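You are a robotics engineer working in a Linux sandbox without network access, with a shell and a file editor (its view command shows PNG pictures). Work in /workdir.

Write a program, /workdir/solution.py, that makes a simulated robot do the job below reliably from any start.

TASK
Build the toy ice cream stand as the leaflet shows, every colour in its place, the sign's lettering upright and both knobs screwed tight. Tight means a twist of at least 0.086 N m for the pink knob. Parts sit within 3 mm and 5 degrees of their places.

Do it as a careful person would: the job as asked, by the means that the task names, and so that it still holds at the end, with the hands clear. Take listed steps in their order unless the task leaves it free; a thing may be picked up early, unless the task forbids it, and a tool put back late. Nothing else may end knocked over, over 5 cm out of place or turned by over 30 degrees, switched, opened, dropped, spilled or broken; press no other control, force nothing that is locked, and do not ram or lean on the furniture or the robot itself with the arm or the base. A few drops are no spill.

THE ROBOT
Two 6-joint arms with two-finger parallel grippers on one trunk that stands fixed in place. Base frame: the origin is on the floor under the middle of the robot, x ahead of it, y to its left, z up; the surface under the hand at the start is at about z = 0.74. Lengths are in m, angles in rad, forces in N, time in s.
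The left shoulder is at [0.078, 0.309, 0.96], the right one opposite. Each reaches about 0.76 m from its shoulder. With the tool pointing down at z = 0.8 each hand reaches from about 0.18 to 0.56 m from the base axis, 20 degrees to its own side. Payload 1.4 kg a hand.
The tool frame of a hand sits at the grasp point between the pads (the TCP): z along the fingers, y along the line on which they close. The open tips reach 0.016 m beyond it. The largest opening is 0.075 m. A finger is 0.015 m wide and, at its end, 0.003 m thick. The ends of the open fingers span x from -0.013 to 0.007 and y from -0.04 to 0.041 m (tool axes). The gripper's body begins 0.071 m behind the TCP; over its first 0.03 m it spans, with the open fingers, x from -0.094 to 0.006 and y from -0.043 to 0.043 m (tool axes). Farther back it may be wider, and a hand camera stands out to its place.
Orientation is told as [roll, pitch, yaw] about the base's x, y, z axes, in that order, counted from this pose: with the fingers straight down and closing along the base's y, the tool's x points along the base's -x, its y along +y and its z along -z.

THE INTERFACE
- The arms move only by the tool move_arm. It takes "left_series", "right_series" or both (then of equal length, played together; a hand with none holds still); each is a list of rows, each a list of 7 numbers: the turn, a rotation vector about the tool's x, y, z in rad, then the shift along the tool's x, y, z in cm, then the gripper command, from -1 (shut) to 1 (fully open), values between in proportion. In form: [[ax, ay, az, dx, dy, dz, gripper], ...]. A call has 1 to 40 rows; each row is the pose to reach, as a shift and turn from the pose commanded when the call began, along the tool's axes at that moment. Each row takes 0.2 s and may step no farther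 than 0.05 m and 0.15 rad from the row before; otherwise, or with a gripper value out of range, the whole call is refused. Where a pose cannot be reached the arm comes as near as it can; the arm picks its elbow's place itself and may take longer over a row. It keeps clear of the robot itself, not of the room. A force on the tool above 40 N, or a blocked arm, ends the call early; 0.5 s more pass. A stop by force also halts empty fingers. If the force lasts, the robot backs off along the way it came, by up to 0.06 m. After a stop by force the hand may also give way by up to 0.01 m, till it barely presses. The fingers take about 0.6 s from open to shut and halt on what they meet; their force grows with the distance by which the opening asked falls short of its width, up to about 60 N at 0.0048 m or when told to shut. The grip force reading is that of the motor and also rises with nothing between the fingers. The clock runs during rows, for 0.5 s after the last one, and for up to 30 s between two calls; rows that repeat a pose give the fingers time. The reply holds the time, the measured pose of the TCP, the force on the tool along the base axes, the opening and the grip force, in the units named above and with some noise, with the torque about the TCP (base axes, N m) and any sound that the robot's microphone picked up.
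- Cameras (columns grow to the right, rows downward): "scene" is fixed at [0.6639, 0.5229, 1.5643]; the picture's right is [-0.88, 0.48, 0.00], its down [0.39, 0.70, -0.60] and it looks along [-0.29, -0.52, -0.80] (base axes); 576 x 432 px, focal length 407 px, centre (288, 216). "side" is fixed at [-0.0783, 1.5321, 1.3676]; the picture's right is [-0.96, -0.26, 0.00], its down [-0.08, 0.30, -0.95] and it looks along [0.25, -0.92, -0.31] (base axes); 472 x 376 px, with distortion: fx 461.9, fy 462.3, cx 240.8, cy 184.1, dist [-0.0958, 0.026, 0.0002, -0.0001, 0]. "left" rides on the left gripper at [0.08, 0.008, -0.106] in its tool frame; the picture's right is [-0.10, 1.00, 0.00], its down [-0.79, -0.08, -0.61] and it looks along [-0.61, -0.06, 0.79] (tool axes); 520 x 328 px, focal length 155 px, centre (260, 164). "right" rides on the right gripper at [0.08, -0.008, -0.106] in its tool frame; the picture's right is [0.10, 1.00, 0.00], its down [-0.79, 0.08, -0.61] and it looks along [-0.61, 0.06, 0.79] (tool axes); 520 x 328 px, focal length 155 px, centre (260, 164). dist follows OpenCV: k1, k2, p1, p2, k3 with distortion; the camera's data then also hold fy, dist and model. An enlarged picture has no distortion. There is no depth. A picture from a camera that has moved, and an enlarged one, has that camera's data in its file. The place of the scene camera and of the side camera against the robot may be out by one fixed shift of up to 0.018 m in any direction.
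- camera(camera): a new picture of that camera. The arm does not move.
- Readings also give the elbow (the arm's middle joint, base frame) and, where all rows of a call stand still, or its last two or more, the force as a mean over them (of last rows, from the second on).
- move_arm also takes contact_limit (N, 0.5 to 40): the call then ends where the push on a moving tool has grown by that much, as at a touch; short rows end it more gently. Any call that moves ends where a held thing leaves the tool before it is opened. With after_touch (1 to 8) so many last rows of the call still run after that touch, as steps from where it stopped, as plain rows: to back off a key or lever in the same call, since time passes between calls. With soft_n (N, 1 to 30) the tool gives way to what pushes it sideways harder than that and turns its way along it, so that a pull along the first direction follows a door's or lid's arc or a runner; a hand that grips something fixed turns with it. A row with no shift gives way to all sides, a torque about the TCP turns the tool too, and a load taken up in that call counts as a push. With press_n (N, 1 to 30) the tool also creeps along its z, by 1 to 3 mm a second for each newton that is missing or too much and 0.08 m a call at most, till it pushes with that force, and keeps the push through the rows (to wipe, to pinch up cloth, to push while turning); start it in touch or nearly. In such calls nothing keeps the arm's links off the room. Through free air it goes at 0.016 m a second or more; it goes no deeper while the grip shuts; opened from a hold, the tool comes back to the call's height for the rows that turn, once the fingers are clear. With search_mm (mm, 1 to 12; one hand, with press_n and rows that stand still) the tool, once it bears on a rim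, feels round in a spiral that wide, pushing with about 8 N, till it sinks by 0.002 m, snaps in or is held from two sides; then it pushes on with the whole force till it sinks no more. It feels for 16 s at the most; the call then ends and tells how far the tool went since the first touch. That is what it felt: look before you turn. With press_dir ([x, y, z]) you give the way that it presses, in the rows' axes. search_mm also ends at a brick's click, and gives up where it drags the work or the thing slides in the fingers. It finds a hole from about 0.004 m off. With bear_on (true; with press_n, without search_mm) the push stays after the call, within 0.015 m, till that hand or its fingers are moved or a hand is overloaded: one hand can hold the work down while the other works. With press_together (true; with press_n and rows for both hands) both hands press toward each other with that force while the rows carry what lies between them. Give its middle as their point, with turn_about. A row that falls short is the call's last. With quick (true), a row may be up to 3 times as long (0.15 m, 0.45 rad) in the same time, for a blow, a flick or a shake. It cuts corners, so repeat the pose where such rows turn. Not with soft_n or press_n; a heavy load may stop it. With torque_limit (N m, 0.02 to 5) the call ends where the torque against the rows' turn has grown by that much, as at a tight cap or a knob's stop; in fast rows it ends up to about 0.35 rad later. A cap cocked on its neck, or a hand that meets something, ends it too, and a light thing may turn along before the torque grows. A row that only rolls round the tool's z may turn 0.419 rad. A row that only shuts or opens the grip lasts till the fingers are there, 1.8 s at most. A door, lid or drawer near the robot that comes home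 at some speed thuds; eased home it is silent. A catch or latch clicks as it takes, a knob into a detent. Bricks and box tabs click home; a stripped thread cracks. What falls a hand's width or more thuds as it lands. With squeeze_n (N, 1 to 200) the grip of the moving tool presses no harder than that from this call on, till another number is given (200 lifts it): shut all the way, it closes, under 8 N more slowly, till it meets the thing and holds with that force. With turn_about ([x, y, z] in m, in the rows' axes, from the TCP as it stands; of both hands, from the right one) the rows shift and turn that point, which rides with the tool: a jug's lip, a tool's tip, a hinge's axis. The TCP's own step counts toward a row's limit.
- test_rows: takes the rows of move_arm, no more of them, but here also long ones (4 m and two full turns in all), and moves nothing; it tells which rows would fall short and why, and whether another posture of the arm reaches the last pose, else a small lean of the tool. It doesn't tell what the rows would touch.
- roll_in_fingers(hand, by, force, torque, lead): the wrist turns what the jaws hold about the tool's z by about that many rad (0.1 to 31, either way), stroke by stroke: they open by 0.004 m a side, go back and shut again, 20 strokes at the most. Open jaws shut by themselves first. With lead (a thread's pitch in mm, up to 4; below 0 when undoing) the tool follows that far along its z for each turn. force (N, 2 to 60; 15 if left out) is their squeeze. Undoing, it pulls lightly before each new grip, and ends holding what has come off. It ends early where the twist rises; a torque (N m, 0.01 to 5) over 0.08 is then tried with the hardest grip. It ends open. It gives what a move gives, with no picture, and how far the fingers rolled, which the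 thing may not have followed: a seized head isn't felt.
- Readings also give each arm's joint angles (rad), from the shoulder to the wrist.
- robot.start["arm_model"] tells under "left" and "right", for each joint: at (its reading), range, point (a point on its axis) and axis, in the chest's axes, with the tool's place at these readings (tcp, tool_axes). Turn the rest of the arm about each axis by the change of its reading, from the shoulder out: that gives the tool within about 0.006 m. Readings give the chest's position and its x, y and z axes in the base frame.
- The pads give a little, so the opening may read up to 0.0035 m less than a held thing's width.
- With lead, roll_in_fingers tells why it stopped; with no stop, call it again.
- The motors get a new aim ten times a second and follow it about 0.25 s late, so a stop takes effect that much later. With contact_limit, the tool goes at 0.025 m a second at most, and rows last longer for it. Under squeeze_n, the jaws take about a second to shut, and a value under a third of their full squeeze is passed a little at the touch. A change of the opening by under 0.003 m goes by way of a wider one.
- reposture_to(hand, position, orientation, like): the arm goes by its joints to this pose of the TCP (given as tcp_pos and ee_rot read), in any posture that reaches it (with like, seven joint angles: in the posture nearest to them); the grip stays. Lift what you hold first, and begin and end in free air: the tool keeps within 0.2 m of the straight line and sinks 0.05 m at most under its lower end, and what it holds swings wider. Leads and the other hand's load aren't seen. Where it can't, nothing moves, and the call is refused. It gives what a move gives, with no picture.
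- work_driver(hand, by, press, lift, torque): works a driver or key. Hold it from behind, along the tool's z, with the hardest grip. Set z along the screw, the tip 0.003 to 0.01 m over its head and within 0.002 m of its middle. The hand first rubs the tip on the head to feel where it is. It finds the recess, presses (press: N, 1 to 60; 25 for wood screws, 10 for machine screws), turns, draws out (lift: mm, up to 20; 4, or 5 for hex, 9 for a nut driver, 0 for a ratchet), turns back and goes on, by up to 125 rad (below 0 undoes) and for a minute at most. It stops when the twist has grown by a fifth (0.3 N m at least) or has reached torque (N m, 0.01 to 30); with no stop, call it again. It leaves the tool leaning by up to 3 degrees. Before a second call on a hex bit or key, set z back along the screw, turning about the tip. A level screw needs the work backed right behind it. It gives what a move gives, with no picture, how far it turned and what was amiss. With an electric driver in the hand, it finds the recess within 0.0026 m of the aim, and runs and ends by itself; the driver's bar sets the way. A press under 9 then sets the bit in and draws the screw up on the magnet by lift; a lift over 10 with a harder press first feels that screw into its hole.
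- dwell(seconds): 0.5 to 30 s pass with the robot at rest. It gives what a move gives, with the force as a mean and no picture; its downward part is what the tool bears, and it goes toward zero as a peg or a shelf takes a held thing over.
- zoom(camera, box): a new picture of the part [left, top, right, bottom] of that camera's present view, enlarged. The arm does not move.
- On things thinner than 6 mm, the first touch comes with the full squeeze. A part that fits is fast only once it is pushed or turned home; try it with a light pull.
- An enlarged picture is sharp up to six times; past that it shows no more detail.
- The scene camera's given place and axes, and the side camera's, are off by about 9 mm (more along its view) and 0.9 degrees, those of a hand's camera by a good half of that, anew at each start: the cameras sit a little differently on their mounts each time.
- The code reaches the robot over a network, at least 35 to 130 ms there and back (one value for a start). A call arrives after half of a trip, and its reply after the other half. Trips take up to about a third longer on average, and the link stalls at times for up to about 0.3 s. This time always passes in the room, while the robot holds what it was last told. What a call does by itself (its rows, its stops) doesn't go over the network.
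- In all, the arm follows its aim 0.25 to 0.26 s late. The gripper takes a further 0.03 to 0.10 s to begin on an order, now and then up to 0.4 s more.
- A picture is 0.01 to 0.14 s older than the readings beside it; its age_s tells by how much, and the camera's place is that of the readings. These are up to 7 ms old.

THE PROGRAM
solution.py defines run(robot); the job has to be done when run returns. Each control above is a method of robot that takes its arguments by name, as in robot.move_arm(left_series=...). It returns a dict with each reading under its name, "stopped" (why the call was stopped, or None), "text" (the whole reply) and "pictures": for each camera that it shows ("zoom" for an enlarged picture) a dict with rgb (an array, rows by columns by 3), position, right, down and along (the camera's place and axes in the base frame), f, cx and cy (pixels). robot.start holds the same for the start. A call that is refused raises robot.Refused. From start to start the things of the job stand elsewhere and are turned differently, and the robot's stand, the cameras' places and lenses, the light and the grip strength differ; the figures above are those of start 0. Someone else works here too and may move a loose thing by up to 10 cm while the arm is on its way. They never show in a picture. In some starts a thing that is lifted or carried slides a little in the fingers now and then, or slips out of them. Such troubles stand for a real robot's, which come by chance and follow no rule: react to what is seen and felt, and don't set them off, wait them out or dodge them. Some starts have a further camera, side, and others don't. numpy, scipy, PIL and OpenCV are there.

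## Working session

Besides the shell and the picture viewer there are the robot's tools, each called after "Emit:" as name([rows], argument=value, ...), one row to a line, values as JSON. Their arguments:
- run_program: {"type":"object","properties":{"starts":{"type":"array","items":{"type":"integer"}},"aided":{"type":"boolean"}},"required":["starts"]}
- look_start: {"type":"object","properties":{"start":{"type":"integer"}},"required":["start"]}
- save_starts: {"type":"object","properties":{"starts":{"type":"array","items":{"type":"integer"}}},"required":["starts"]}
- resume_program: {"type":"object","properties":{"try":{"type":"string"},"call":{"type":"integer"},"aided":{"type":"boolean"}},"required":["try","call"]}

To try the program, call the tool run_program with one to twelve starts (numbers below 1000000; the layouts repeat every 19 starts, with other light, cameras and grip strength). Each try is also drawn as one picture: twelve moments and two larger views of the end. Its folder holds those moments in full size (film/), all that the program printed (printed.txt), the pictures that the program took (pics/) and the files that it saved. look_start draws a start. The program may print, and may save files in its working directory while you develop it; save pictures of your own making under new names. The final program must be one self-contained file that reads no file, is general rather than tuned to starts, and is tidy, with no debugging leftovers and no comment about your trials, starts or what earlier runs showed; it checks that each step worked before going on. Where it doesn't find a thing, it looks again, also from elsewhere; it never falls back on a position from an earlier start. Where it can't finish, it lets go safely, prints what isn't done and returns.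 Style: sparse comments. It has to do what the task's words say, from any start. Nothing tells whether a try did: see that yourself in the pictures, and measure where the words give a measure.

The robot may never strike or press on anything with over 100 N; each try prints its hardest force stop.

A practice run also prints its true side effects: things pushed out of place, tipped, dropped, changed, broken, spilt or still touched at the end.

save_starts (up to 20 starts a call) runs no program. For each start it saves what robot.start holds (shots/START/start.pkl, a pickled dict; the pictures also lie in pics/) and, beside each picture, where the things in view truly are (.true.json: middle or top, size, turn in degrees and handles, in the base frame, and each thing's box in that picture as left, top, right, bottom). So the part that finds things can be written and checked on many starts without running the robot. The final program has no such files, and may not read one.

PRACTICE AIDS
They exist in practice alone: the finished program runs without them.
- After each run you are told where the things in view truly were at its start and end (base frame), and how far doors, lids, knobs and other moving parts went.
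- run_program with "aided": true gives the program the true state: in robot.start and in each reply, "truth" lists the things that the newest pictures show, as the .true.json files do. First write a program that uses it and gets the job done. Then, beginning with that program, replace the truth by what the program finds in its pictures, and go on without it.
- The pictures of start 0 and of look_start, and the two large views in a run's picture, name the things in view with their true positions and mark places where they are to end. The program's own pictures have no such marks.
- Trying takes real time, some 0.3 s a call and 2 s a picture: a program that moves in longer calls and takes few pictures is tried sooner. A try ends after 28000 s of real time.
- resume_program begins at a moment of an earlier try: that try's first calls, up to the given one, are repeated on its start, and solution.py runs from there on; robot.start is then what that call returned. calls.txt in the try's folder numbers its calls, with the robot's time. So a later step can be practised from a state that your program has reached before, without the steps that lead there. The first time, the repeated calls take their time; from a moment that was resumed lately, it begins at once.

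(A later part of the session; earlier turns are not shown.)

View /workdir/v/a.png

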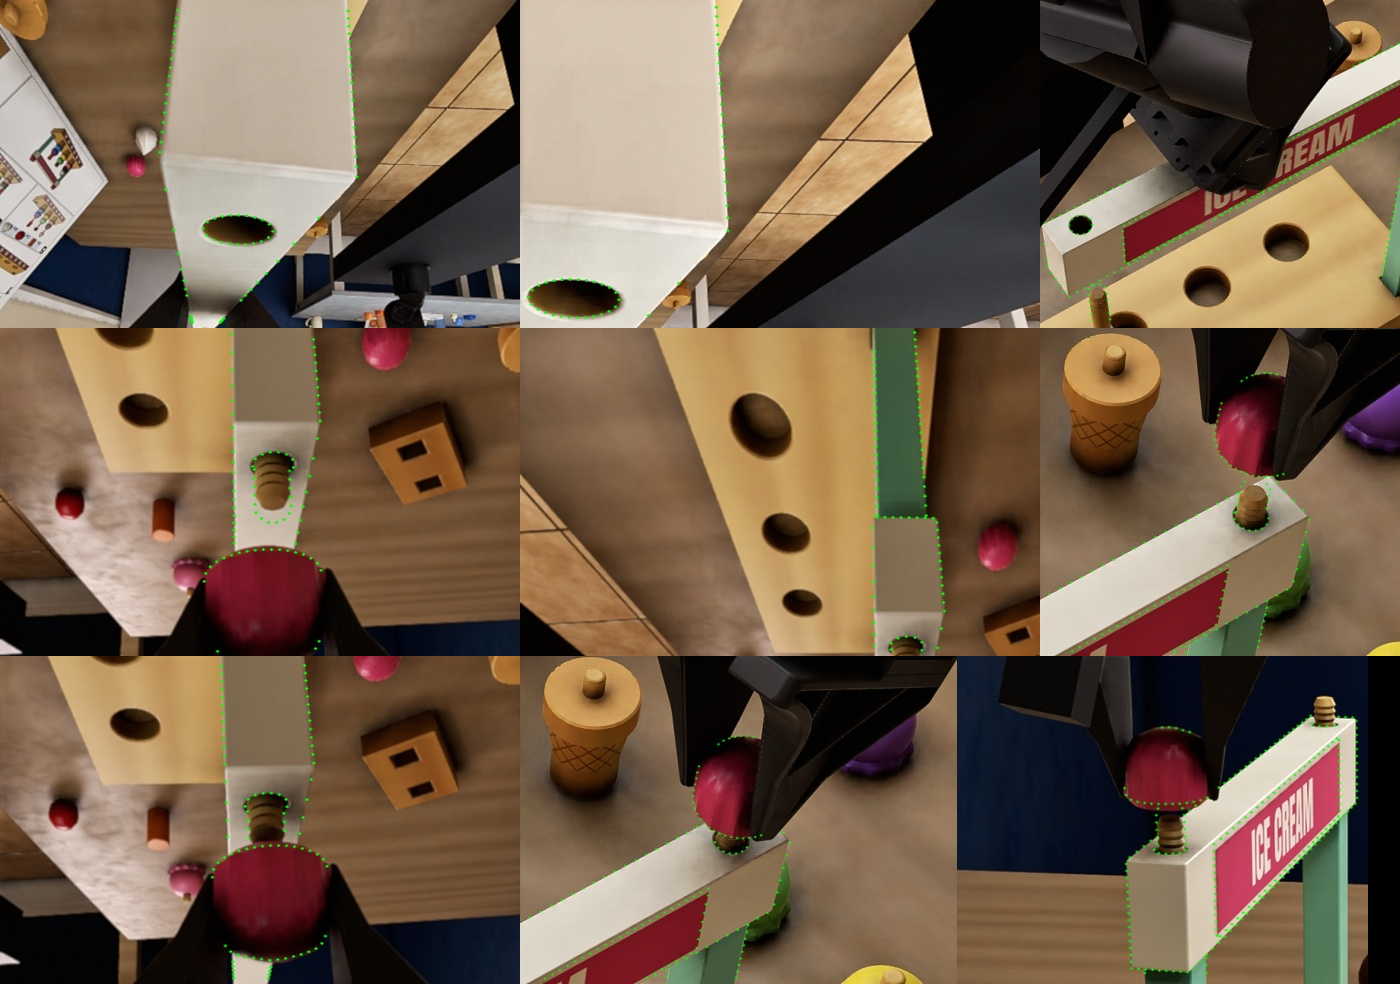

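```bash
cd /workdir && ls && wc -l src/*.py && cat build.sh && cat src/a_geo.py src/b_parts.py
```

```text
base0.py
build.sh
cal.pkl
dev.py
e1.py
e10.py
e11.py
e12.py
e13.py
e14.py
e15.py
e16.py
e17.py
e18.py
e19.py
e2.py
e20.py
e3.py
e4.py
e5.py
e6.py
e7.py
e8.py
e9.py
ed.py
exp.py
kin.py
lg.py
mont.py
old
pics
runs
shots
solution.py
src
start0
t1.py
v
  141 src/a_geo.py
  166 src/b_parts.py
  218 src/c_view.py
  247 src/d_arm.py
  116 src/e_find.py
  146 src/f_plan.py
  210 src/g_scene.py
  179 src/h_work.py
   87 src/x_dev.py
 1510 total
cd /workdir; cat "$@" > solution.py; python3 -c "import ast;ast.parse(open('solution.py').read())"; date
"""Builds the toy ice cream stand: cones, scoops, toppings, posts, sign and knobs.

Everything is measured by fitting the outlines of the known parts to the pictures. The counter
serves as the target that calibrates both arms and the fixed cameras.
"""
import cv2
import numpy as np
from scipy.sparse.csgraph import dijkstra
from scipy.spatial import ConvexHull
from scipy.spatial.transform import Rotation

TABLE = 0.74
UP = np.array([0.0, 0.0, 1.0])
DOWNWARD = np.diag([-1.0, 1.0, -1.0])
SIDES = ("left", "right")
norm = np.linalg.norm


class Trouble(Exception):
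    """A step did not work."""


# ---------------------------------------------------------------- geometry

def mat(v):
    return Rotation.from_rotvec(v).as_matrix()


def vec(R):
    return Rotation.from_matrix(R).as_rotvec()


def rz(a):
    return mat(np.multiply.outer(a, UP))


def unit(v):
    return v / np.maximum(norm(v, axis=-1, keepdims=True), 1e-12)


def skew(v):
    return np.array([[0, -v[2], v[1]], [v[2], 0, -v[0]], [-v[1], v[0], 0]])


def wrap(a, period=2 * np.pi):
    return (a + period / 2) % period - period / 2


def heading(v):
    return np.arctan2(v[..., 1], v[..., 0])


def tool_axes(yaw, tilt):
    """Fingers pointing down, leaning by tilt toward the direction yaw."""
    return rz(yaw) @ mat(np.multiply.outer(tilt, [0.0, -1.0, 0.0])) @ DOWNWARD


def swing(a, b):
    """The least turn that takes the unit vector a to b."""
    c = np.cross(a, b)
    return mat(unit(c) * np.arctan2(norm(c), a @ b))


def spread(*sd):
    return np.diag(np.square(sd))


class Pose:
    """A place and its axes, or an array of them."""

    def __init__(self, p, R=None):
        self.p = np.array(p, float)
        self.R = np.eye(3) if R is None else R

    def __call__(self, points):
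        p = self.p[..., None, :] if np.ndim(points) > 1 else self.p
        return np.asarray(points) @ np.swapaxes(self.R, -1, -2) + p

    def __mul__(self, other):
        return Pose((self.R @ other.p[..., None])[..., 0] + self.p, self.R @ other.R)

    def __getitem__(self, k):
        return Pose(self.p[k], self.R[k])

    def inv(self):
        back = np.swapaxes(self.R, -1, -2)
        return Pose(-(back @ self.p[..., None])[..., 0], back)

    def shifted(self, d):
        return Pose(self.p + d, self.R)

    def raised(self, dz):
        return self.shifted(dz * UP)

    def twisted(self, x, about=None):
        """Shifted by x[:3] and turned by x[3:] round a point."""
        about = self.p if about is None else about
        turn = mat(x[3:])
        return Pose(about + turn @ (self.p - about) + x[:3], turn @ self.R)

    def minus(self, other):
        return np.r_[self.p - other.p, vec(self.R @ other.R.T)]

    @property
    def yaw(self):
        return heading(self.R[..., 0])

    @property
    def lean(self):
        return np.arccos(np.clip(self.R[..., 2, 2], -1, 1))


def stack(poses):
    return Pose([p.p for p in poses], np.array([p.R for p in poses]))


def between(poses, step, turn):
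    """The poses with more put in, so that no step is longer than this."""
    way = [poses[0]]
    for a, b in zip(poses, poses[1:]):
        d = b.minus(a)
        n = int(np.ceil(max(norm(d[:3]) / step, norm(d[3:]) / turn, 1e-6)))
        way += [a.twisted(d * k / n) for k in range(1, n + 1)]
    return way


class Frame:
    """An uncertain pose that may ride on another. Its covariance is told in its own axes."""

    def __init__(self, local, cov=None, parent=None):
        self.local, self.cov, self.parent = local, cov, parent

    @property
    def pose(self):
        return self.parent.pose * self.local if self.parent else self.local

    def line(self):
        return [self] + (self.parent.line() if self.parent else [])

    def put(self, pose, cov, parent=None):
        self.local, self.cov, self.parent = parent.pose.inv() * pose if parent else pose, cov, parent


# ---------------------------------------------------------------- the parts (sizes in mm)

# hue in degrees, how far it may stray, least and most saturation, least and most brightness
COLOURS = {
    "counter": (40, 8, 0.28, 0.85, 0.45, 1.0),
    "wood": (34, 6, 0.55, 1.0, 0.20, 1.0),
    "peg": (34, 10, 0.35, 1.0, 0.15, 1.0),
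    "white": (0, 180, 0.0, 0.25, 0.42, 1.0),
    "pink": (-16, 11, 0.33, 0.62, 0.35, 1.0),
    "magenta": (-13, 7, 0.62, 0.92, 0.22, 1.0),
    "red": (-1, 4, 0.72, 1.0, 0.18, 1.0),
    "orange": (20, 7, 0.70, 1.0, 0.28, 1.0),
    "brown": (15, 7, 0.52, 1.0, 0.06, 0.38),
    "yellow": (51, 6, 0.56, 1.0, 0.32, 1.0),
    "green": (104, 15, 0.35, 0.75, 0.22, 1.0),
    "mint": (138, 22, 0.17, 0.45, 0.15, 1.0),
    "blue": (203, 10, 0.42, 0.85, 0.28, 1.0),
    "purple": (277, 18, 0.40, 0.95, 0.15, 1.0),
    "dark": (0, 180, 0.0, 1.0, 0.0, 0.2),
}


def ring(radius, z=0.0, x=0.0, y=0.0, n=32):
    a = np.arange(n) * 2 * np.pi / n
    return np.c_[x + radius * np.cos(a), y + radius * np.sin(a), np.full(n, z)] / 1000


def oblong(dx, dy, z=0.0, x=0.0, y=0.0):
    return np.array([[x + i * dx, y + j * dy, z] for i, j in ((-1, -1), (1, -1), (1, 1), (-1, 1))]) / 1000


class Piece:
    """A convex lump of one colour; rough is how far its true outline may stray from it."""

    def __init__(self, colour, vertices, turned=False, rough=0.0001):
        self.colour, self.vertices, self.turned, self.rough = colour, vertices, turned, rough
        self.hull = ConvexHull(vertices)
        self.planes = np.unique(self.hull.equations.round(7), axis=0)
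        low, high = vertices.min(0), vertices.max(0)
        self.centre, self.half = (low + high) / 2, (high - low) / 2
        self.radius = norm(vertices - self.centre, axis=1).max()

    def surface(self, count):
        """Points scattered over it, with their normals."""
        rng, corners = np.random.default_rng(0), self.vertices[self.hull.simplices]
        area = norm(np.cross(corners[:, 1] - corners[:, 0], corners[:, 2] - corners[:, 0]), axis=1)
        k = rng.choice(len(area), count, p=area / area.sum())
        return (corners[k] * rng.dirichlet([1, 1, 1], count)[..., None]).sum(1), self.hull.equations[k, :3]

    def crossing(self, eye, points, margin):
        """Where the rays from the eye (0) to the points (1) enter it; infinity where they miss."""
        a = self.planes[:, :3] @ eye + self.planes[:, 3] - margin
        b = points @ self.planes[:, :3].T + self.planes[:, 3] - margin
        t = a / np.where(a == b, 1e-12, a - b)
        enter, leave = np.where(a >= b, t, 0).max(1), np.where(a < b, t, np.inf).min(1)
        return np.where(enter < leave, enter, np.inf)

    def distance(self, points):
        """From the cylinder or box round it."""
        d = abs(points - self.centre)
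        if self.turned:
            d = np.stack([np.hypot(d[..., 0], d[..., 1]), d[..., 2]], -1) - self.half[1:]
        else:
            d = d - self.half
        return norm(np.maximum(d, 0), axis=-1) + np.minimum(d.max(-1), 0)


def lathe(colour, *profile, rough=0.0001):
    return Piece(colour, np.vstack([ring(r, z) for r, z in profile]), True, rough)


def block(colour, dx, dy, low, high, x=0.0, y=0.0, rough=0.0001):
    return Piece(colour, np.vstack([oblong(dx, dy, z, x, y) for z in (low, high)]), False, rough)


class Rim:
    """The border of a flat face, with the face on its left. A chamfer adds a second, sunken loop."""

    def __init__(self, colour, loop, normal=UP, sunken=None):
        self.colour, self.loop, self.normal, self.sunken = colour, loop, np.array(normal), sunken


def hole(colour, loop, sunken):
    return Rim(colour, loop[::-1], UP, sunken[::-1])


def thinned(points, gap, most):
    chosen, distance = [], np.full(len(points), np.inf)
    while len(chosen) < most and distance.max() > gap:
        chosen.append(points[distance.argmax()])
        distance = np.minimum(distance, norm(points - chosen[-1], axis=1))
    return np.array(chosen)


class Shape:
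    """turns: how many ways round its axis look alike (0: any). grips: x, height, width and cost of each."""

    def __init__(self, pieces, rims=(), turns=0, grips=()):
        self.pieces, self.rims, self.turns, self.grips = pieces, rims, turns, np.array(grips) / 1000
        self.vertices = np.vstack([p.vertices for p in pieces])
        low, high = self.vertices.min(0), self.vertices.max(0)
        self.centre, self.height = (low + high) / 2, high[2]
        self.radius = norm(self.vertices - self.centre, axis=1).max()
        self.skin = thinned(np.vstack([self.vertices] + [p.surface(300)[0] for p in pieces]), 0.012, 120)


def peg(z):
    return lathe("peg", (4.9, z), (4.9, z + 9.3), (3.6, z + 11))


def scoop(colour):
    dome = lathe(colour, (19.5, 5), (21.8, 13), (21.9, 19), (19.4, 25.9), (14.8, 31.6), (10.8, 34))
    return Shape([dome, peg(34), lathe(colour, (19, 0), (23.2, 3.8), (20.5, 5.5), rough=0.001)],
                 grips=[(0, 17, 44, 0), (0, 21, 43, 0.5), (0, 43, 10, 2)])


def label(side):
    loop = oblong(100 * -side, 18, 0, 0, 20)[:, [0, 2, 1]] + [0, 0.011 * side, 0]
    return Rim("magenta", loop, [0, side, 0])


ROUND_HOLES = [(x, -28.5) for x in (-70, 0, 70)]
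SQUARE_HOLES = [(x, 44.5) for x in (-118, 118)]
SHAPES = {
    "counter": Shape(
        [block("counter", 140, 68, 0, 36, rough=0.0008)],
        [Rim("counter", oblong(140, 68, 36))]
        + [hole("counter", ring(18, 36, *h), ring(16.5, 34.5, *h)) for h in ROUND_HOLES]
        + [hole("counter", oblong(11.2, 11.2, 36, *h), oblong(9.7, 9.7, 34.5, *h)) for h in SQUARE_HOLES], turns=1),
    "cone": Shape([lathe("wood", (22, 43), (22, 55), (21, 56)), peg(56),
                   lathe("wood", (15.9, 20), (20.1, 43)), lathe("wood", (15, 0), (15.9, 1.2), (15.9, 20))],
                  grips=[(0, 50, 44, 0), (0, 65, 10, 2)]),
    **{name: scoop(name) for name in ("pink", "yellow", "blue", "brown", "green", "purple")},
    "swirl": Shape([lathe("white", (13, 0), (15.5, 6.5), (14.8, 13), (8.1, 26.6), (1.6, 35.2), rough=0.0007)], grips=[(0, 11, 29, 0), (0, 14, 29, 0.3), (0, 17, 29, 1)]),
    "cherry": Shape([lathe("red", (9.1, 0), (12.9, 4.6), (14, 11.3), (13.6, 17.8), (9, 25), (5, 27))], grips=[(0, 13, 28, 0), (0, 16, 28, 0.3), (0, 19, 28, 1)]),
    "toffee": Shape([lathe("orange", (10.3, 0), (11.3, 1), (11.3, 37), (10.3, 38))], grips=[(0, 22, 23, 0), (0, 30, 23, 0.5)]),
    "knob": Shape([lathe("magenta", (15.1, 0), (15.5, 2), (15.4, 14.1), (12.2, 20.1), (4, 23), rough=0.0004)], grips=[(0, 12, 31, 0), (0, 14.5, 31, 0.3), (0, 17, 31, 1)]),
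    "post": Shape([block("mint", 9, 9, 0, 156), lathe("peg", (5, 156), (5, 210), (3.5, 212))], turns=4,
                  grips=[(0, 140, 18, 0), (0, 115, 18, 0), (0, 90, 18, 0.2)]),
    "sign": Shape([block("white", 135, 11, 0, 40)],
                  [label(1), label(-1)] + [Rim("white", ring(5.9, 40, x)[::-1]) for x, _ in SQUARE_HOLES],
                  turns=2, grips=[(x, z, 22, (x / 45) ** 2) for x in range(-75, 76, 15) for z in (16, 24)]),
    "holder": Shape([block("wood", 51, 30, 0, 20, rough=0.001)], turns=2),
    "leaflet": Shape([block("white", 2, 210, 0, 297, 2, rough=0.001), block(None, 50, 200, 20, 200, 55)], turns=1),
}


class Thing(Frame):
    def __init__(self, kind, pose, cov=None, parent=None):
        super().__init__(pose, cov, parent)
        self.kind, self.shape = kind, SHAPES[kind]

    @property
    def centre(self):
        return self.pose(self.shape.centre)

    def solids(self):
        pose = self.pose
        return [(piece, pose, self) for piece in self.shape.pieces]

    def loosen(self, sideways, height, lean, yaw):
        """Sets its uncertainty, told in the world's axes."""
        axes = np.kron(np.eye(2), self.pose.R)
        self.cov = axes.T @ spread(sideways, sideways, height, lean, lean, yaw) @ axes
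```

```bash
cd /workdir && cat src/c_view.py src/d_arm.py
```

```text
# ---------------------------------------------------------------- pictures and outlines

def camera_pose(picture):
    axes = np.array([picture["right"], picture["down"], picture["along"]]).T
    return Pose(picture["position"], Rotation.from_matrix(axes).as_matrix())


def likeness(rgb, limits):
    """How well colours fit their limits, from 0 to 1."""
    hsv = cv2.cvtColor(np.float32(rgb / 255).reshape(-1, 1, 3), cv2.COLOR_RGB2HSV).reshape(rgb.shape)
    hue, stray, pale, deep, dark, bright = np.moveaxis(np.asarray(limits, np.float32), -1, 0)
    h, s, v = np.moveaxis(hsv, -1, 0)
    off = np.maximum.reduce([(abs(wrap(h - hue, 360)) - stray) / (2 + 0.3 * stray), (pale - s) / 0.06,
                             (s - deep) / 0.06, (dark - v) / (0.01 + 0.25 * dark), (v - bright) / 0.15])
    return np.exp(-np.maximum(off, 0) ** 2)


class View:
    """A picture, the frame of its camera, and the robot's solids that may hide things in it."""

    def __init__(self, picture, frame, screens=list):
        self.rgb, self.frame, self.screens = np.float32(picture["rgb"]), frame, screens
        self.f, self.centre = picture["f"], np.array([picture["cx"], picture["cy"]]) - 0.5
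        self.size = np.array(self.rgb.shape[1::-1])
        self.soft = cv2.GaussianBlur(self.rgb, (0, 0), 0.7)

    def frozen(self):
        """Keeps it true after the arms have moved on."""
        self.frame, self.screens = Frame(self.frame.pose), self.screens().copy
        return self

    def pixels(self, points):
        pose = self.frame.pose
        q = (np.asarray(points) - pose.p) @ pose.R
        return self.f * q[..., :2] / np.maximum(q[..., 2:], 1e-3) + self.centre

    def rays(self, pixels):
        u = (np.asarray(pixels, float) - self.centre) / self.f
        return np.concatenate([u, np.ones(u.shape[:-1] + (1,))], -1) @ self.frame.pose.R.T

    def at_height(self, pixels, z):
        d, eye = self.rays(pixels), self.frame.pose.p
        return eye + d * ((z - eye[2]) / np.minimum(d[..., 2:], -1e-3))

    def scale(self, points):
        """Pixels to the metre at these points."""
        pose = self.frame.pose
        return self.f / np.maximum((points - pose.p) @ pose.R[:, 2], 1e-3)

    def inside(self, pixels, margin=0):
        return ((pixels >= margin) & (pixels <= self.size - 1 - margin)).all(-1)

    def sample(self, pixels, image=None):
        image, u = self.soft if image is None else image, np.float32(pixels).reshape(len(pixels), -1, 2)
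        found = cv2.remap(image, u, None, cv2.INTER_LINEAR, borderMode=cv2.BORDER_REPLICATE)
        return found.reshape(pixels.shape[:-1] + image.shape[2:])

    def hidden(self, points, solids, owner=None, colours=None):
        """Which points lie behind a solid or, given their colours, in front of one of the same colour."""
        eye, covered = self.frame.pose.p, np.zeros(len(points), bool)
        rays = unit(points - eye)
        for piece, pose, whose in solids:
            near = ~covered & (norm(np.cross(pose(piece.centre) - eye, rays), axis=1) < piece.radius + 0.01)
            if near.any():
                back = pose.inv()
                t = piece.crossing(back(eye), back(points[near]), -0.0002 if whose is owner else 3 * piece.rough)
                covered[near] = t < (0.999 if colours is None else np.where(colours[near] == piece.colour, 1.5, 0.999))
        return covered


def along(view, loop, gap):
    """Evenly spaced points on a loop: the side that each lies on, and how far along it."""
    u = view.pixels(loop)
    length = np.minimum(norm(np.roll(u, -1, 0) - u, axis=1), 1500)
    ends = np.r_[0, np.cumsum(length)]
    n = int(np.clip(ends[-1] / gap, 6, 140))
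    return np.interp((np.arange(n) + 0.5) / n * ends[-1], ends, np.arange(len(ends)))


def on_loop(view, loop, marks):
    """The points at these marks, and the picture's normals to the right of the loop."""
    k = marks.astype(int) % len(loop)
    side = np.roll(loop, -1, 0)[k] - loop[k]
    points = loop[k] + side * (marks % 1)[:, None]
    t = unit(view.pixels(points + 1e-3 * side) - view.pixels(points))
    return points, np.c_[-t[:, 1], t[:, 0]]


class Outline:
    """The edge points of a thing that a view should show, with normals that point out of its colour."""

    def __init__(self, view, thing, solids=(), gap=5.0):
        pose, eye, parts = thing.pose, view.frame.pose.p, []
        for piece in (piece for piece in thing.shape.pieces if piece.colour):
            vertices = pose(piece.vertices)
            loop = vertices[cv2.convexHull(np.float32(view.pixels(vertices)), clockwise=True, returnPoints=False)[:, 0]]
            points, normals = on_loop(view, loop, along(view, loop, gap))
            own = [solid for solid in thing.solids() if solid[0] is not piece]
            shown = ~view.hidden(points, own, thing, np.full(len(points), piece.colour))
            parts.append((points[shown], normals[shown], piece.colour, piece.rough, False))
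        for rim in thing.shape.rims:
            loop = pose(rim.loop)
            if unit(eye - loop[0]) @ pose.R @ rim.normal > 0.15:
                marks = along(view, loop, gap)
                points, normals = on_loop(view, loop, marks)
                if rim.sunken is not None:
                    deeper = on_loop(view, pose(rim.sunken), marks)[0]
                    seen = ((view.pixels(deeper) - view.pixels(points)) * normals).sum(1) > 0
                    points[seen] = deeper[seen]
                parts.append((points, normals, rim.colour, 0.0001, True))
        points, normals = (np.vstack([part[k] for part in parts]) for k in (0, 1))
        colours, rough, rims = (np.concatenate([np.full(len(part[0]), part[k]) for part in parts]) for k in (2, 3, 4))
        keep = view.inside(view.pixels(points), 4) & (view.scale(points) < view.f / 0.02)
        others = [solid for solid in [*solids, *view.screens()] if solid[2] is not thing]
        keep[keep] = ~view.hidden(points[keep], others, thing, colours[keep])
        self.view, self.thing, self.share = view, thing, keep.mean()
        self.points, self.normals, self.rough, self.rims = points[keep], normals[keep], rough[keep], rims[keep]
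        self.limits = np.array([COLOURS[c] for c in colours[keep]]).reshape(-1, 6)
        self.pixels, self.scale = view.pixels(self.points), view.scale(self.points)

    def slopes(self, frame):
        """How far each point moves along its normal as a frame that carries it shifts and turns."""
        camera, pose = self.view.frame.pose, frame.pose
        lean = ((self.pixels - self.view.centre) * self.normals).sum(1) / self.view.f
        g = (np.c_[self.normals, -lean] * self.scale[:, None]) @ camera.R.T
        return np.c_[g @ pose.R, np.cross(self.points - pose.p, g) @ pose.R]

    def trace(self, reach, choices=5):
        """The likeliest edges within reach of each point, as offsets along its normal and their merits."""
        s = np.arange(-np.ceil(reach.max()) - 5, np.ceil(reach.max()) + 5.1, 0.7)
        line = self.pixels[:, None] + s[None, :, None] * self.normals[:, None]
        across = np.c_[-self.normals[:, 1], self.normals[:, 0]][:, None]
        colour = sum(self.view.sample(line + k * across) for k in (-1, 0, 1)) / 3
        change = np.gradient(colour, s, axis=1)
        grey = change.mean(2, keepdims=True)
        strength = np.sqrt(grey[..., 0] ** 2 + 1.5 * ((change - grey) ** 2).sum(2))
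        like = likeness(colour, self.limits[:, None])
        inner = np.maximum(np.roll(like, 3, 1), np.roll(like, 5, 1))
        outer = np.minimum(np.roll(like, -3, 1), np.roll(like, -5, 1))
        darker = self.rims[:, None] & (grey[..., 0] < 0)
        merit = strength ** 2 / (strength ** 2 + 25) * (0.15 + 0.85 * inner) * (1 - 0.75 * outer * ~darker)
        before, after = np.roll(strength, 1, 1), np.roll(strength, -1, 1)
        merit *= (strength > before) & (strength >= after) & (abs(s) <= reach[:, None]) & self.view.inside(line, 1)
        peak = s + 0.35 * (before - after) / np.minimum(before + after - 2 * strength, -1e-6)
        best = np.argsort(-merit * np.exp(-0.5 * (s / reach[:, None]) ** 2), 1)[:, :choices]
        return np.take_along_axis(peak, best, 1), np.take_along_axis(merit, best, 1)

    def slide(self, offsets, merits, reach, blur):
        """The shift of the whole outline that puts most of it on edges, and its mean merit there."""
        steps = np.linspace(-reach, reach, 2 * int(np.clip(reach / np.median(blur), 1, 10)) + 1)
        shifts = np.stack(np.meshgrid(steps, steps), -1).reshape(-1, 2)
        k = slice(None, None, 1 + len(offsets) // 120)
        miss = np.float32((offsets[k] - (shifts @ self.normals[k].T)[..., None]) / blur[k, None])
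        score = (merits[k] / (1 + miss ** 2)).max(2).mean(1) * (1 - 0.1 * (shifts ** 2).sum(1) / reach ** 2)
        return shifts[score.argmax()], score.max()


def fit(views, things, solids=list, rounds=5, start=None, search=1.0):
    """Refines all uncertain frames of the views and things together, maybe from given starting poses.

    Returns, for each view and thing, the number of edge points looked for and the share that was found.
    """
    frames = []
    for frame in [f for item in [v.frame for v in views] + list(things) for f in item.line()]:
        if frame.cov is not None and frame not in frames:
            frames.append(frame)
    pairs = [(view, thing) for view in views for thing in things]
    n = 6 * len(frames)
    prior = np.diag(np.r_[np.zeros(n), np.full(len(pairs), 1 / 0.3 ** 2)])
    for k, frame in enumerate(frames):
        prior[6 * k:6 * k + 6, 6 * k:6 * k + 6] = np.linalg.inv(frame.cov)
    origin, x, wide = [f.local for f in frames], np.zeros(len(prior)), np.linalg.inv(prior)
    information, report = prior, {}
    for frame, pose in (start or {}).items():
        k, change = frames.index(frame), frame.local.inv() * pose
        x[6 * k:6 * k + 6], frame.local = np.r_[change.p, vec(change.R)], pose
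    for turn in range(rounds):
        around, rows, report = solids(), [], {pair: (0, 0.0) for pair in pairs}
        for k, (view, thing) in enumerate(pairs):
            outline = Outline(view, thing, around)
            if len(outline.points) < 4:
                continue
            J = np.zeros((len(outline.points), len(x)))
            for i, frame in enumerate(frames):
                sign = (frame in thing.line()) - (frame in view.frame.line())
                if sign:
                    J[:, 6 * i:6 * i + 6] = sign * outline.slopes(frame)
            J[:, n + k] = 1
            noise = np.hypot(0.45, outline.rough * outline.scale)
            doubt = np.sqrt(((J @ wide) * J).sum(1)) * (search * 0.45 ** turn if turn < rounds - 1 else 0)
            reach, guess = np.minimum(3 * (doubt + noise) + 1.5, 70), np.zeros(len(J))
            offsets, merits = outline.trace(reach)
            if np.median(doubt) > 2.5:
                doubt = np.minimum(doubt, 25) / 2.5
                guess = outline.normals @ outline.slide(offsets, merits, np.median(reach), noise + doubt / 2)[0]
            rows.append((J, offsets - x[n + k], merits, noise, doubt, guess, np.full(len(J), k)))
        if not rows:
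            break
        J, offsets, merits, noise, doubt, guess, owner = (np.concatenate(column) for column in zip(*rows))
        for cool in (1, 0.7, 0.5, 0.35, 0.25, 0.15, 0.1):
            sd = np.hypot(1.5 * noise, doubt * cool)[:, None]
            weights = merits * np.exp(-0.5 * ((offsets - guess[:, None]) / sd) ** 2)
            total = weights.sum(1) + 1e-9
            trust = total / (total + 0.12)
            w = trust / (4 * noise ** 2 + (doubt * cool) ** 2)
            information = prior + J.T @ (J * w[:, None])
            step = np.linalg.solve(information, J.T @ (w * (weights * offsets).sum(1) / total) - prior @ x)
            guess = J @ step
        x = x + step
        for k, frame in enumerate(frames):
            frame.local = origin[k] * Pose(x[6 * k:6 * k + 3], mat(x[6 * k + 3:6 * k + 6]))
        report.update({pairs[k]: ((owner == k).sum(), (trust[owner == k] > 0.5).mean()) for k in set(owner)})
    cov = np.linalg.inv(information)
    for k, frame in enumerate(frames):
        frame.cov = cov[6 * k:6 * k + 6, 6 * k:6 * k + 6]
    return report


# ---------------------------------------------------------------- arms

class Chain:
    """Nominal kinematics of one arm."""
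    OFFSET, UPPER, FORE, LINK, HAND = 0.02, 0.264, (-0.06, 0.245), 0.074, np.array([0.044, 0.0, 0.1662])
    JOINTS = [0, 1, 3, 4, 5, 6]

    def __init__(self, model, chest):
        self.range = np.array(model["range"])[self.JOINTS]
        self.base = np.array([*model["point"][0][:2], 0.0]) + chest
        self.sign = np.sign(model["axis"][0][2])

    def solve(self, p, R):
        """Joint angles, the margin to the limits, and the places of elbow, forearm end and wrist."""
        wrist = p - R @ self.HAND
        w = wrist - self.base
        azimuth = heading(w)
        out = np.stack([np.cos(azimuth), np.sin(azimuth), 0 * azimuth], -1)
        x, z = R[..., 0], R[..., 2]
        pitch = np.arctan2((z * out).sum(-1), z[..., 2]) % (2 * np.pi)
        q5 = np.arccos(np.clip(self.sign * (z * np.cross(UP, out)).sum(-1), -1, 1))
        sin, cos = np.sin(pitch)[..., None], np.cos(pitch)[..., None]
        e = out * cos - UP * sin
        q6 = self.sign * np.arctan2((np.cross(e, x) * z).sum(-1), (e * x).sum(-1))
        end = wrist - self.LINK * (out * sin + UP * cos)
        r, h = ((end - self.base) * out).sum(-1) - self.OFFSET, end[..., 2] - self.base[2]
        fore = np.hypot(*self.FORE)
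        bend = np.arccos(np.clip((r * r + h * h - self.UPPER ** 2 - fore ** 2) / (2 * self.UPPER * fore), -1, 1))
        q2 = np.arctan2(r, h) - np.arctan2(fore * np.sin(bend), self.UPPER + fore * np.cos(bend))
        q3 = bend - np.arctan2(*self.FORE)
        q = np.stack([self.sign * azimuth, q2, q3, pitch - q2 - q3, q5, q6], -1)
        margin = np.minimum(q - self.range[:, 0], self.range[:, 1] - q).min(-1)
        margin = np.minimum(margin, np.minimum(q3 - 0.5, 1.2 - abs(q5 - np.pi / 2)))
        elbow = self.base + out * (self.OFFSET + self.UPPER * np.sin(q2))[..., None] \
            + UP * self.UPPER * np.cos(q2)[..., None]
        return q, margin, (elbow, end, wrist)

    def easy(self, p):
        """The pose at a place that lies farthest from the joints' limits."""
        R = tool_axes(heading(p - self.base), np.arange(0.15, 1.2, 0.1))
        return Pose(p, R[np.minimum(self.solve(p, R)[1], 0.3).argmax()])

    def links(self, pose):
        """Each joint's point, its link's axes and its own axis."""
        q, _, (elbow, end, wrist) = self.solve(pose.p, pose.R)
        turn = rz(self.sign * q[0])
        R = [np.eye(3), turn] + [turn @ mat([0, a, 0]) for a in np.cumsum(q[1:4])]
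        R.append(R[4] @ mat([self.sign * q[4], 0, 0]))
        points = [self.base, self.base + turn[:, 0] * self.OFFSET, elbow, end, wrist, wrist]
        axes = [UP * self.sign] + [turn[:, 1]] * 3 + [R[4][:, 0] * self.sign, pose.R[:, 2] * self.sign]
        return q, list(zip(points, R, axes))


class Bend:
    """Bayesian linear model of how far the hand truly lies from its readings."""
    WAVES, NOISE = 40, np.array([0.0004] * 3 + [0.0013] * 3)

    def __init__(self, chain):
        self.chain = chain
        rng = np.random.default_rng(0)
        self.wave, self.phase = rng.normal(size=(self.WAVES, 6)), rng.uniform(0, 2 * np.pi, self.WAVES)
        n = self.features(Pose(chain.base + [0.3, 0, -0.1], DOWNWARD), 0.0).shape[1]
        self.mean, self.cov = np.zeros(n), np.eye(n)

    def features(self, pose, play):
        q, links = self.chain.links(pose)
        zero, columns = np.zeros((3, 3)), []
        for i, (point, R, axis) in enumerate(links):
            joint = np.r_[np.cross(axis, pose.p - point), axis][:, None]
            columns += [np.r_[-skew(pose.p - point) @ R, R] * 0.007, np.r_[R, zero] * 0.0015, joint * 0.023]
            if i == 0:
                columns += [joint * play * 0.002, np.r_[np.eye(3), zero] * 0.015]
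        waves = np.cos(self.wave @ q + self.phase) * np.sqrt(2 / self.WAVES)
        return np.hstack(columns + [np.r_[pose.R, zero] * 0.006, np.r_[zero, pose.R] * 0.008,
                                    np.kron(np.diag([0.0006] * 3 + [0.004] * 3), waves)])

    def error(self, pose, play):
        return self.features(pose, play) @ self.mean

    def spread(self, pose, play):
        A = self.features(pose, play)
        return A @ self.cov @ A.T + np.diag(self.NOISE ** 2)

    def learn(self, pose, play, pull, information):
        """Takes in a sighting, given as its information and its pull away from the prediction."""
        A = self.features(pose, play)
        gain = self.cov @ A.T @ np.linalg.inv(np.eye(6) + information @ self.spread(pose, play))
        self.mean = self.mean + gain @ pull
        self.cov = self.cov - gain @ information @ A @ self.cov


# the finger's cross-sections along the tool: z, least and most x, thickness
FINGER = [(16, -9, 4, 3), (-14, -38, 6, 8), (-50, -75, 6, 23), (-70, -94, 6, 28)]


def finger(side, low, high):
    return Piece("dark", np.array([[x, side * y, z] for z, back, front, thick in (low, high)
                                   for x in (back, front) for y in (0, thick)]) / 1000, rough=0.0003)


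FINGERS = {side: [finger(side, *pair) for pair in zip(FINGER, FINGER[1:])] for side in (-1, 1)}
HAND = [block("dark", 50, 45, -105, -71, -44, rough=0.002), block("dark", 34, 34, -200, -105, -44, rough=0.001),
        block("dark", 30, 30, -196, -136, -90, rough=0.001)]
LENS = [Piece("dark", np.array([[x, y, z] for x, z in ((89, -98), (104, -117), (85, -132), (70, -113))
                                for y in (-19, 19)]) / 1000, rough=0.001),
        block("dark", 40, 8, -150, -118, 30, rough=0.001)]
LIMBS = [block("dark", 40, 40, -35, 1000 * length + 35, rough=0.002) for length in (0.074, 0.252, 0.264)]
SHAPES["tip-1"], SHAPES["tip1"] = Shape(FINGERS[-1][:1]), Shape(FINGERS[1][:1])


def zoom_box(frame, picture, points, most):
    """The part of a camera's picture that holds these points."""
    q = frame.pose.inv()(points)
    u = picture["f"] * q[:, :2] / np.maximum(q[:, 2:], 0.01) + [picture["cx"], picture["cy"]]
    size = np.array(picture["rgb"].shape[1::-1], float)
    low, high = np.clip(u.min(0), 0, size), np.clip(u.max(0), 0, size)
    span = size * np.clip(((high - low) / size).max(), 1 / most, 1)
    low = np.clip((low + high - span) / 2, 0, size - span)
    return [int(round(v)) for v in (*low, *(low + span))]


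def cube(centre, radius):
    return centre + radius * np.array([[x, y, z] for x in (-1, 1) for y in (-1, 1) for z in (-1, 1)])


class Camera:
    def __init__(self, robot, name, frame=None):
        self.robot, self.name, self.first = robot, name, robot.start["pictures"][name]
        self.frame = frame or Frame(camera_pose(self.first), spread(0.012, 0.012, 0.02, 0.014, 0.014, 0.014))

    def take(self, points, most=6.0):
        box = zoom_box(self.frame, self.first, points, most)
        return self.robot.zoom(camera=self.name, box=box)["pictures"]["zoom"]


class Arm:
    """One arm, moved by where its fingers truly are."""

    def __init__(self, robot, side):
        self.robot, self.side = robot, side
        start = robot.start
        self.chain = Chain(start["arm_model"][side], np.array(start["chest position"]))
        self.bend = Bend(self.chain)
        self.play, self.azimuth, self.fingers, self.residue = 0.0, None, Pose(np.zeros(3)), np.zeros(6)
        self.hand, self.held = Frame(None), None
        self.opening = start[side + "_width"]
        self.note(start)
        self.command = self.read
        self.mount = self.read.inv() * camera_pose(start["pictures"][side])
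        self.camera = Camera(robot, side, Frame(self.mount, None, self.hand))

    def note(self, reply):
        side = self.side
        self.width, self.force = reply[side + "_width"], np.array(reply[side + "_force"])
        self.torque, self.text = np.array(reply[side + "_torque"]), reply["text"]
        self.set_reading(Pose(reply[side + "_tcp_pos"],
                              Rotation.from_euler("xyz", reply[side + "_ee_rot"]).as_matrix() @ DOWNWARD))

    def set_reading(self, read):
        azimuth = self.chain.solve(read.p, read.R)[0][0]
        if self.azimuth is not None:
            self.play = np.clip(self.play + (azimuth - self.azimuth) / 0.002, -1, 1)
        self.read, self.azimuth, pose = read, azimuth, self.true(read)
        axes = np.kron(np.eye(2), pose.R)
        self.hand.put(pose, axes.T @ self.bend.spread(read, self.play) @ axes)

    def error(self, read):
        return self.bend.error(read, self.play) + self.residue

    def true(self, read):
        return read.twisted(self.error(read)) * self.fingers

    @property
    def pose(self):
        return self.hand.local

    def reading_for(self, pose):
        goal = read = pose * self.fingers.inv()
        for _ in range(3):
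            read = goal.twisted(-self.error(read))
        return read

    def learn(self, lasting=True):
        """Takes in what a fit has found out about the hand, for good or for this place only."""
        axes = np.kron(np.eye(2), self.pose.R)
        after, before = np.linalg.inv(axes @ self.hand.cov @ axes.T), self.bend.spread(self.read, self.play)
        error = (self.pose * self.fingers.inv()).minus(self.read)
        if lasting:
            pull = after @ (error - self.error(self.read)) + (after - np.linalg.inv(before)) @ self.residue
            self.bend.learn(self.read, self.play, pull, after - np.linalg.inv(before))
        self.residue = error - self.bend.error(self.read, self.play)

    def solids(self, own_view=False, pose=None):
        pose = pose or self.pose
        found = [(piece, pose * Pose([0, side * self.width / 2, 0]), self) for side in (-1, 1) for piece in FINGERS[side]]
        found += [(piece, pose, self) for piece in HAND + ([] if own_view else LENS)]
        elbow, end, wrist = self.chain.solve(pose.p, pose.R)[2]
        joints = [wrist, end, elbow, self.chain.base]
        return found + [(limb, Pose(a, swing(UP, unit(b - a))), self) for limb, a, b in zip(LIMBS, joints, joints[1:])]

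    def call(self, name, **options):
        reply = getattr(self.robot, name)(**options)
        self.note(reply)
        return reply

    def send(self, reads, **options):
        """Plays poses, given as readings, as the rows of one call."""
        grip = float(np.clip(2 * self.opening / 0.075 - 1, -1, 1))
        steps = [self.command.inv() * r for r in reads]
        rows = [[*map(float, vec(s.R)), *map(float, 100 * s.p), grip] for s in steps]
        reply = self.call("move_arm", **{self.side + "_series": rows}, **options)
        if "out of reach" in reply["text"]:
            self.command = self.read
            return reply["stopped"] or f"the {self.side} arm fell short"
        if "press_n" in options or "soft_n" in options:
            self.command = self.read
        elif reply["stopped"]:
            way = between([self.command, *reads], 0.0005, 0.005)
            self.command = min(way, key=lambda r: norm(r.minus(self.read) * [1, 1, 1, 0.1, 0.1, 0.1]))
        else:
            self.command = reads[-1]
        return reply["stopped"]

    def follow(self, reads, step=0.035, turn=0.12, rest=0, **options):
        rows = between([self.command, *reads], step, turn)[1:] + [reads[-1]] * rest
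        for k in range(0, len(rows), 40):
            stopped = self.send(rows[k:k + 40], **options)
            if stopped:
                return stopped
        return None

    def move(self, *poses, **options):
        return self.follow([self.reading_for(p) for p in poses], **options)

    def advance(self, *poses, step=0.008, **options):
        """Moves by what is missing to these poses, so that the lag of the soft joints cancels."""
        lag = self.command.minus(self.read)
        return self.follow([self.reading_for(p).twisted(lag) for p in poses], step, **options)

    def nudge(self, shift, turn=(0, 0, 0), about=None, **options):
        return self.follow([self.command.twisted(np.r_[shift, turn], about)], **options)

    def open_to(self, width, rest=2, **options):
        self.opening = width
        return self.send([self.command] * (1 + rest), **options)
```

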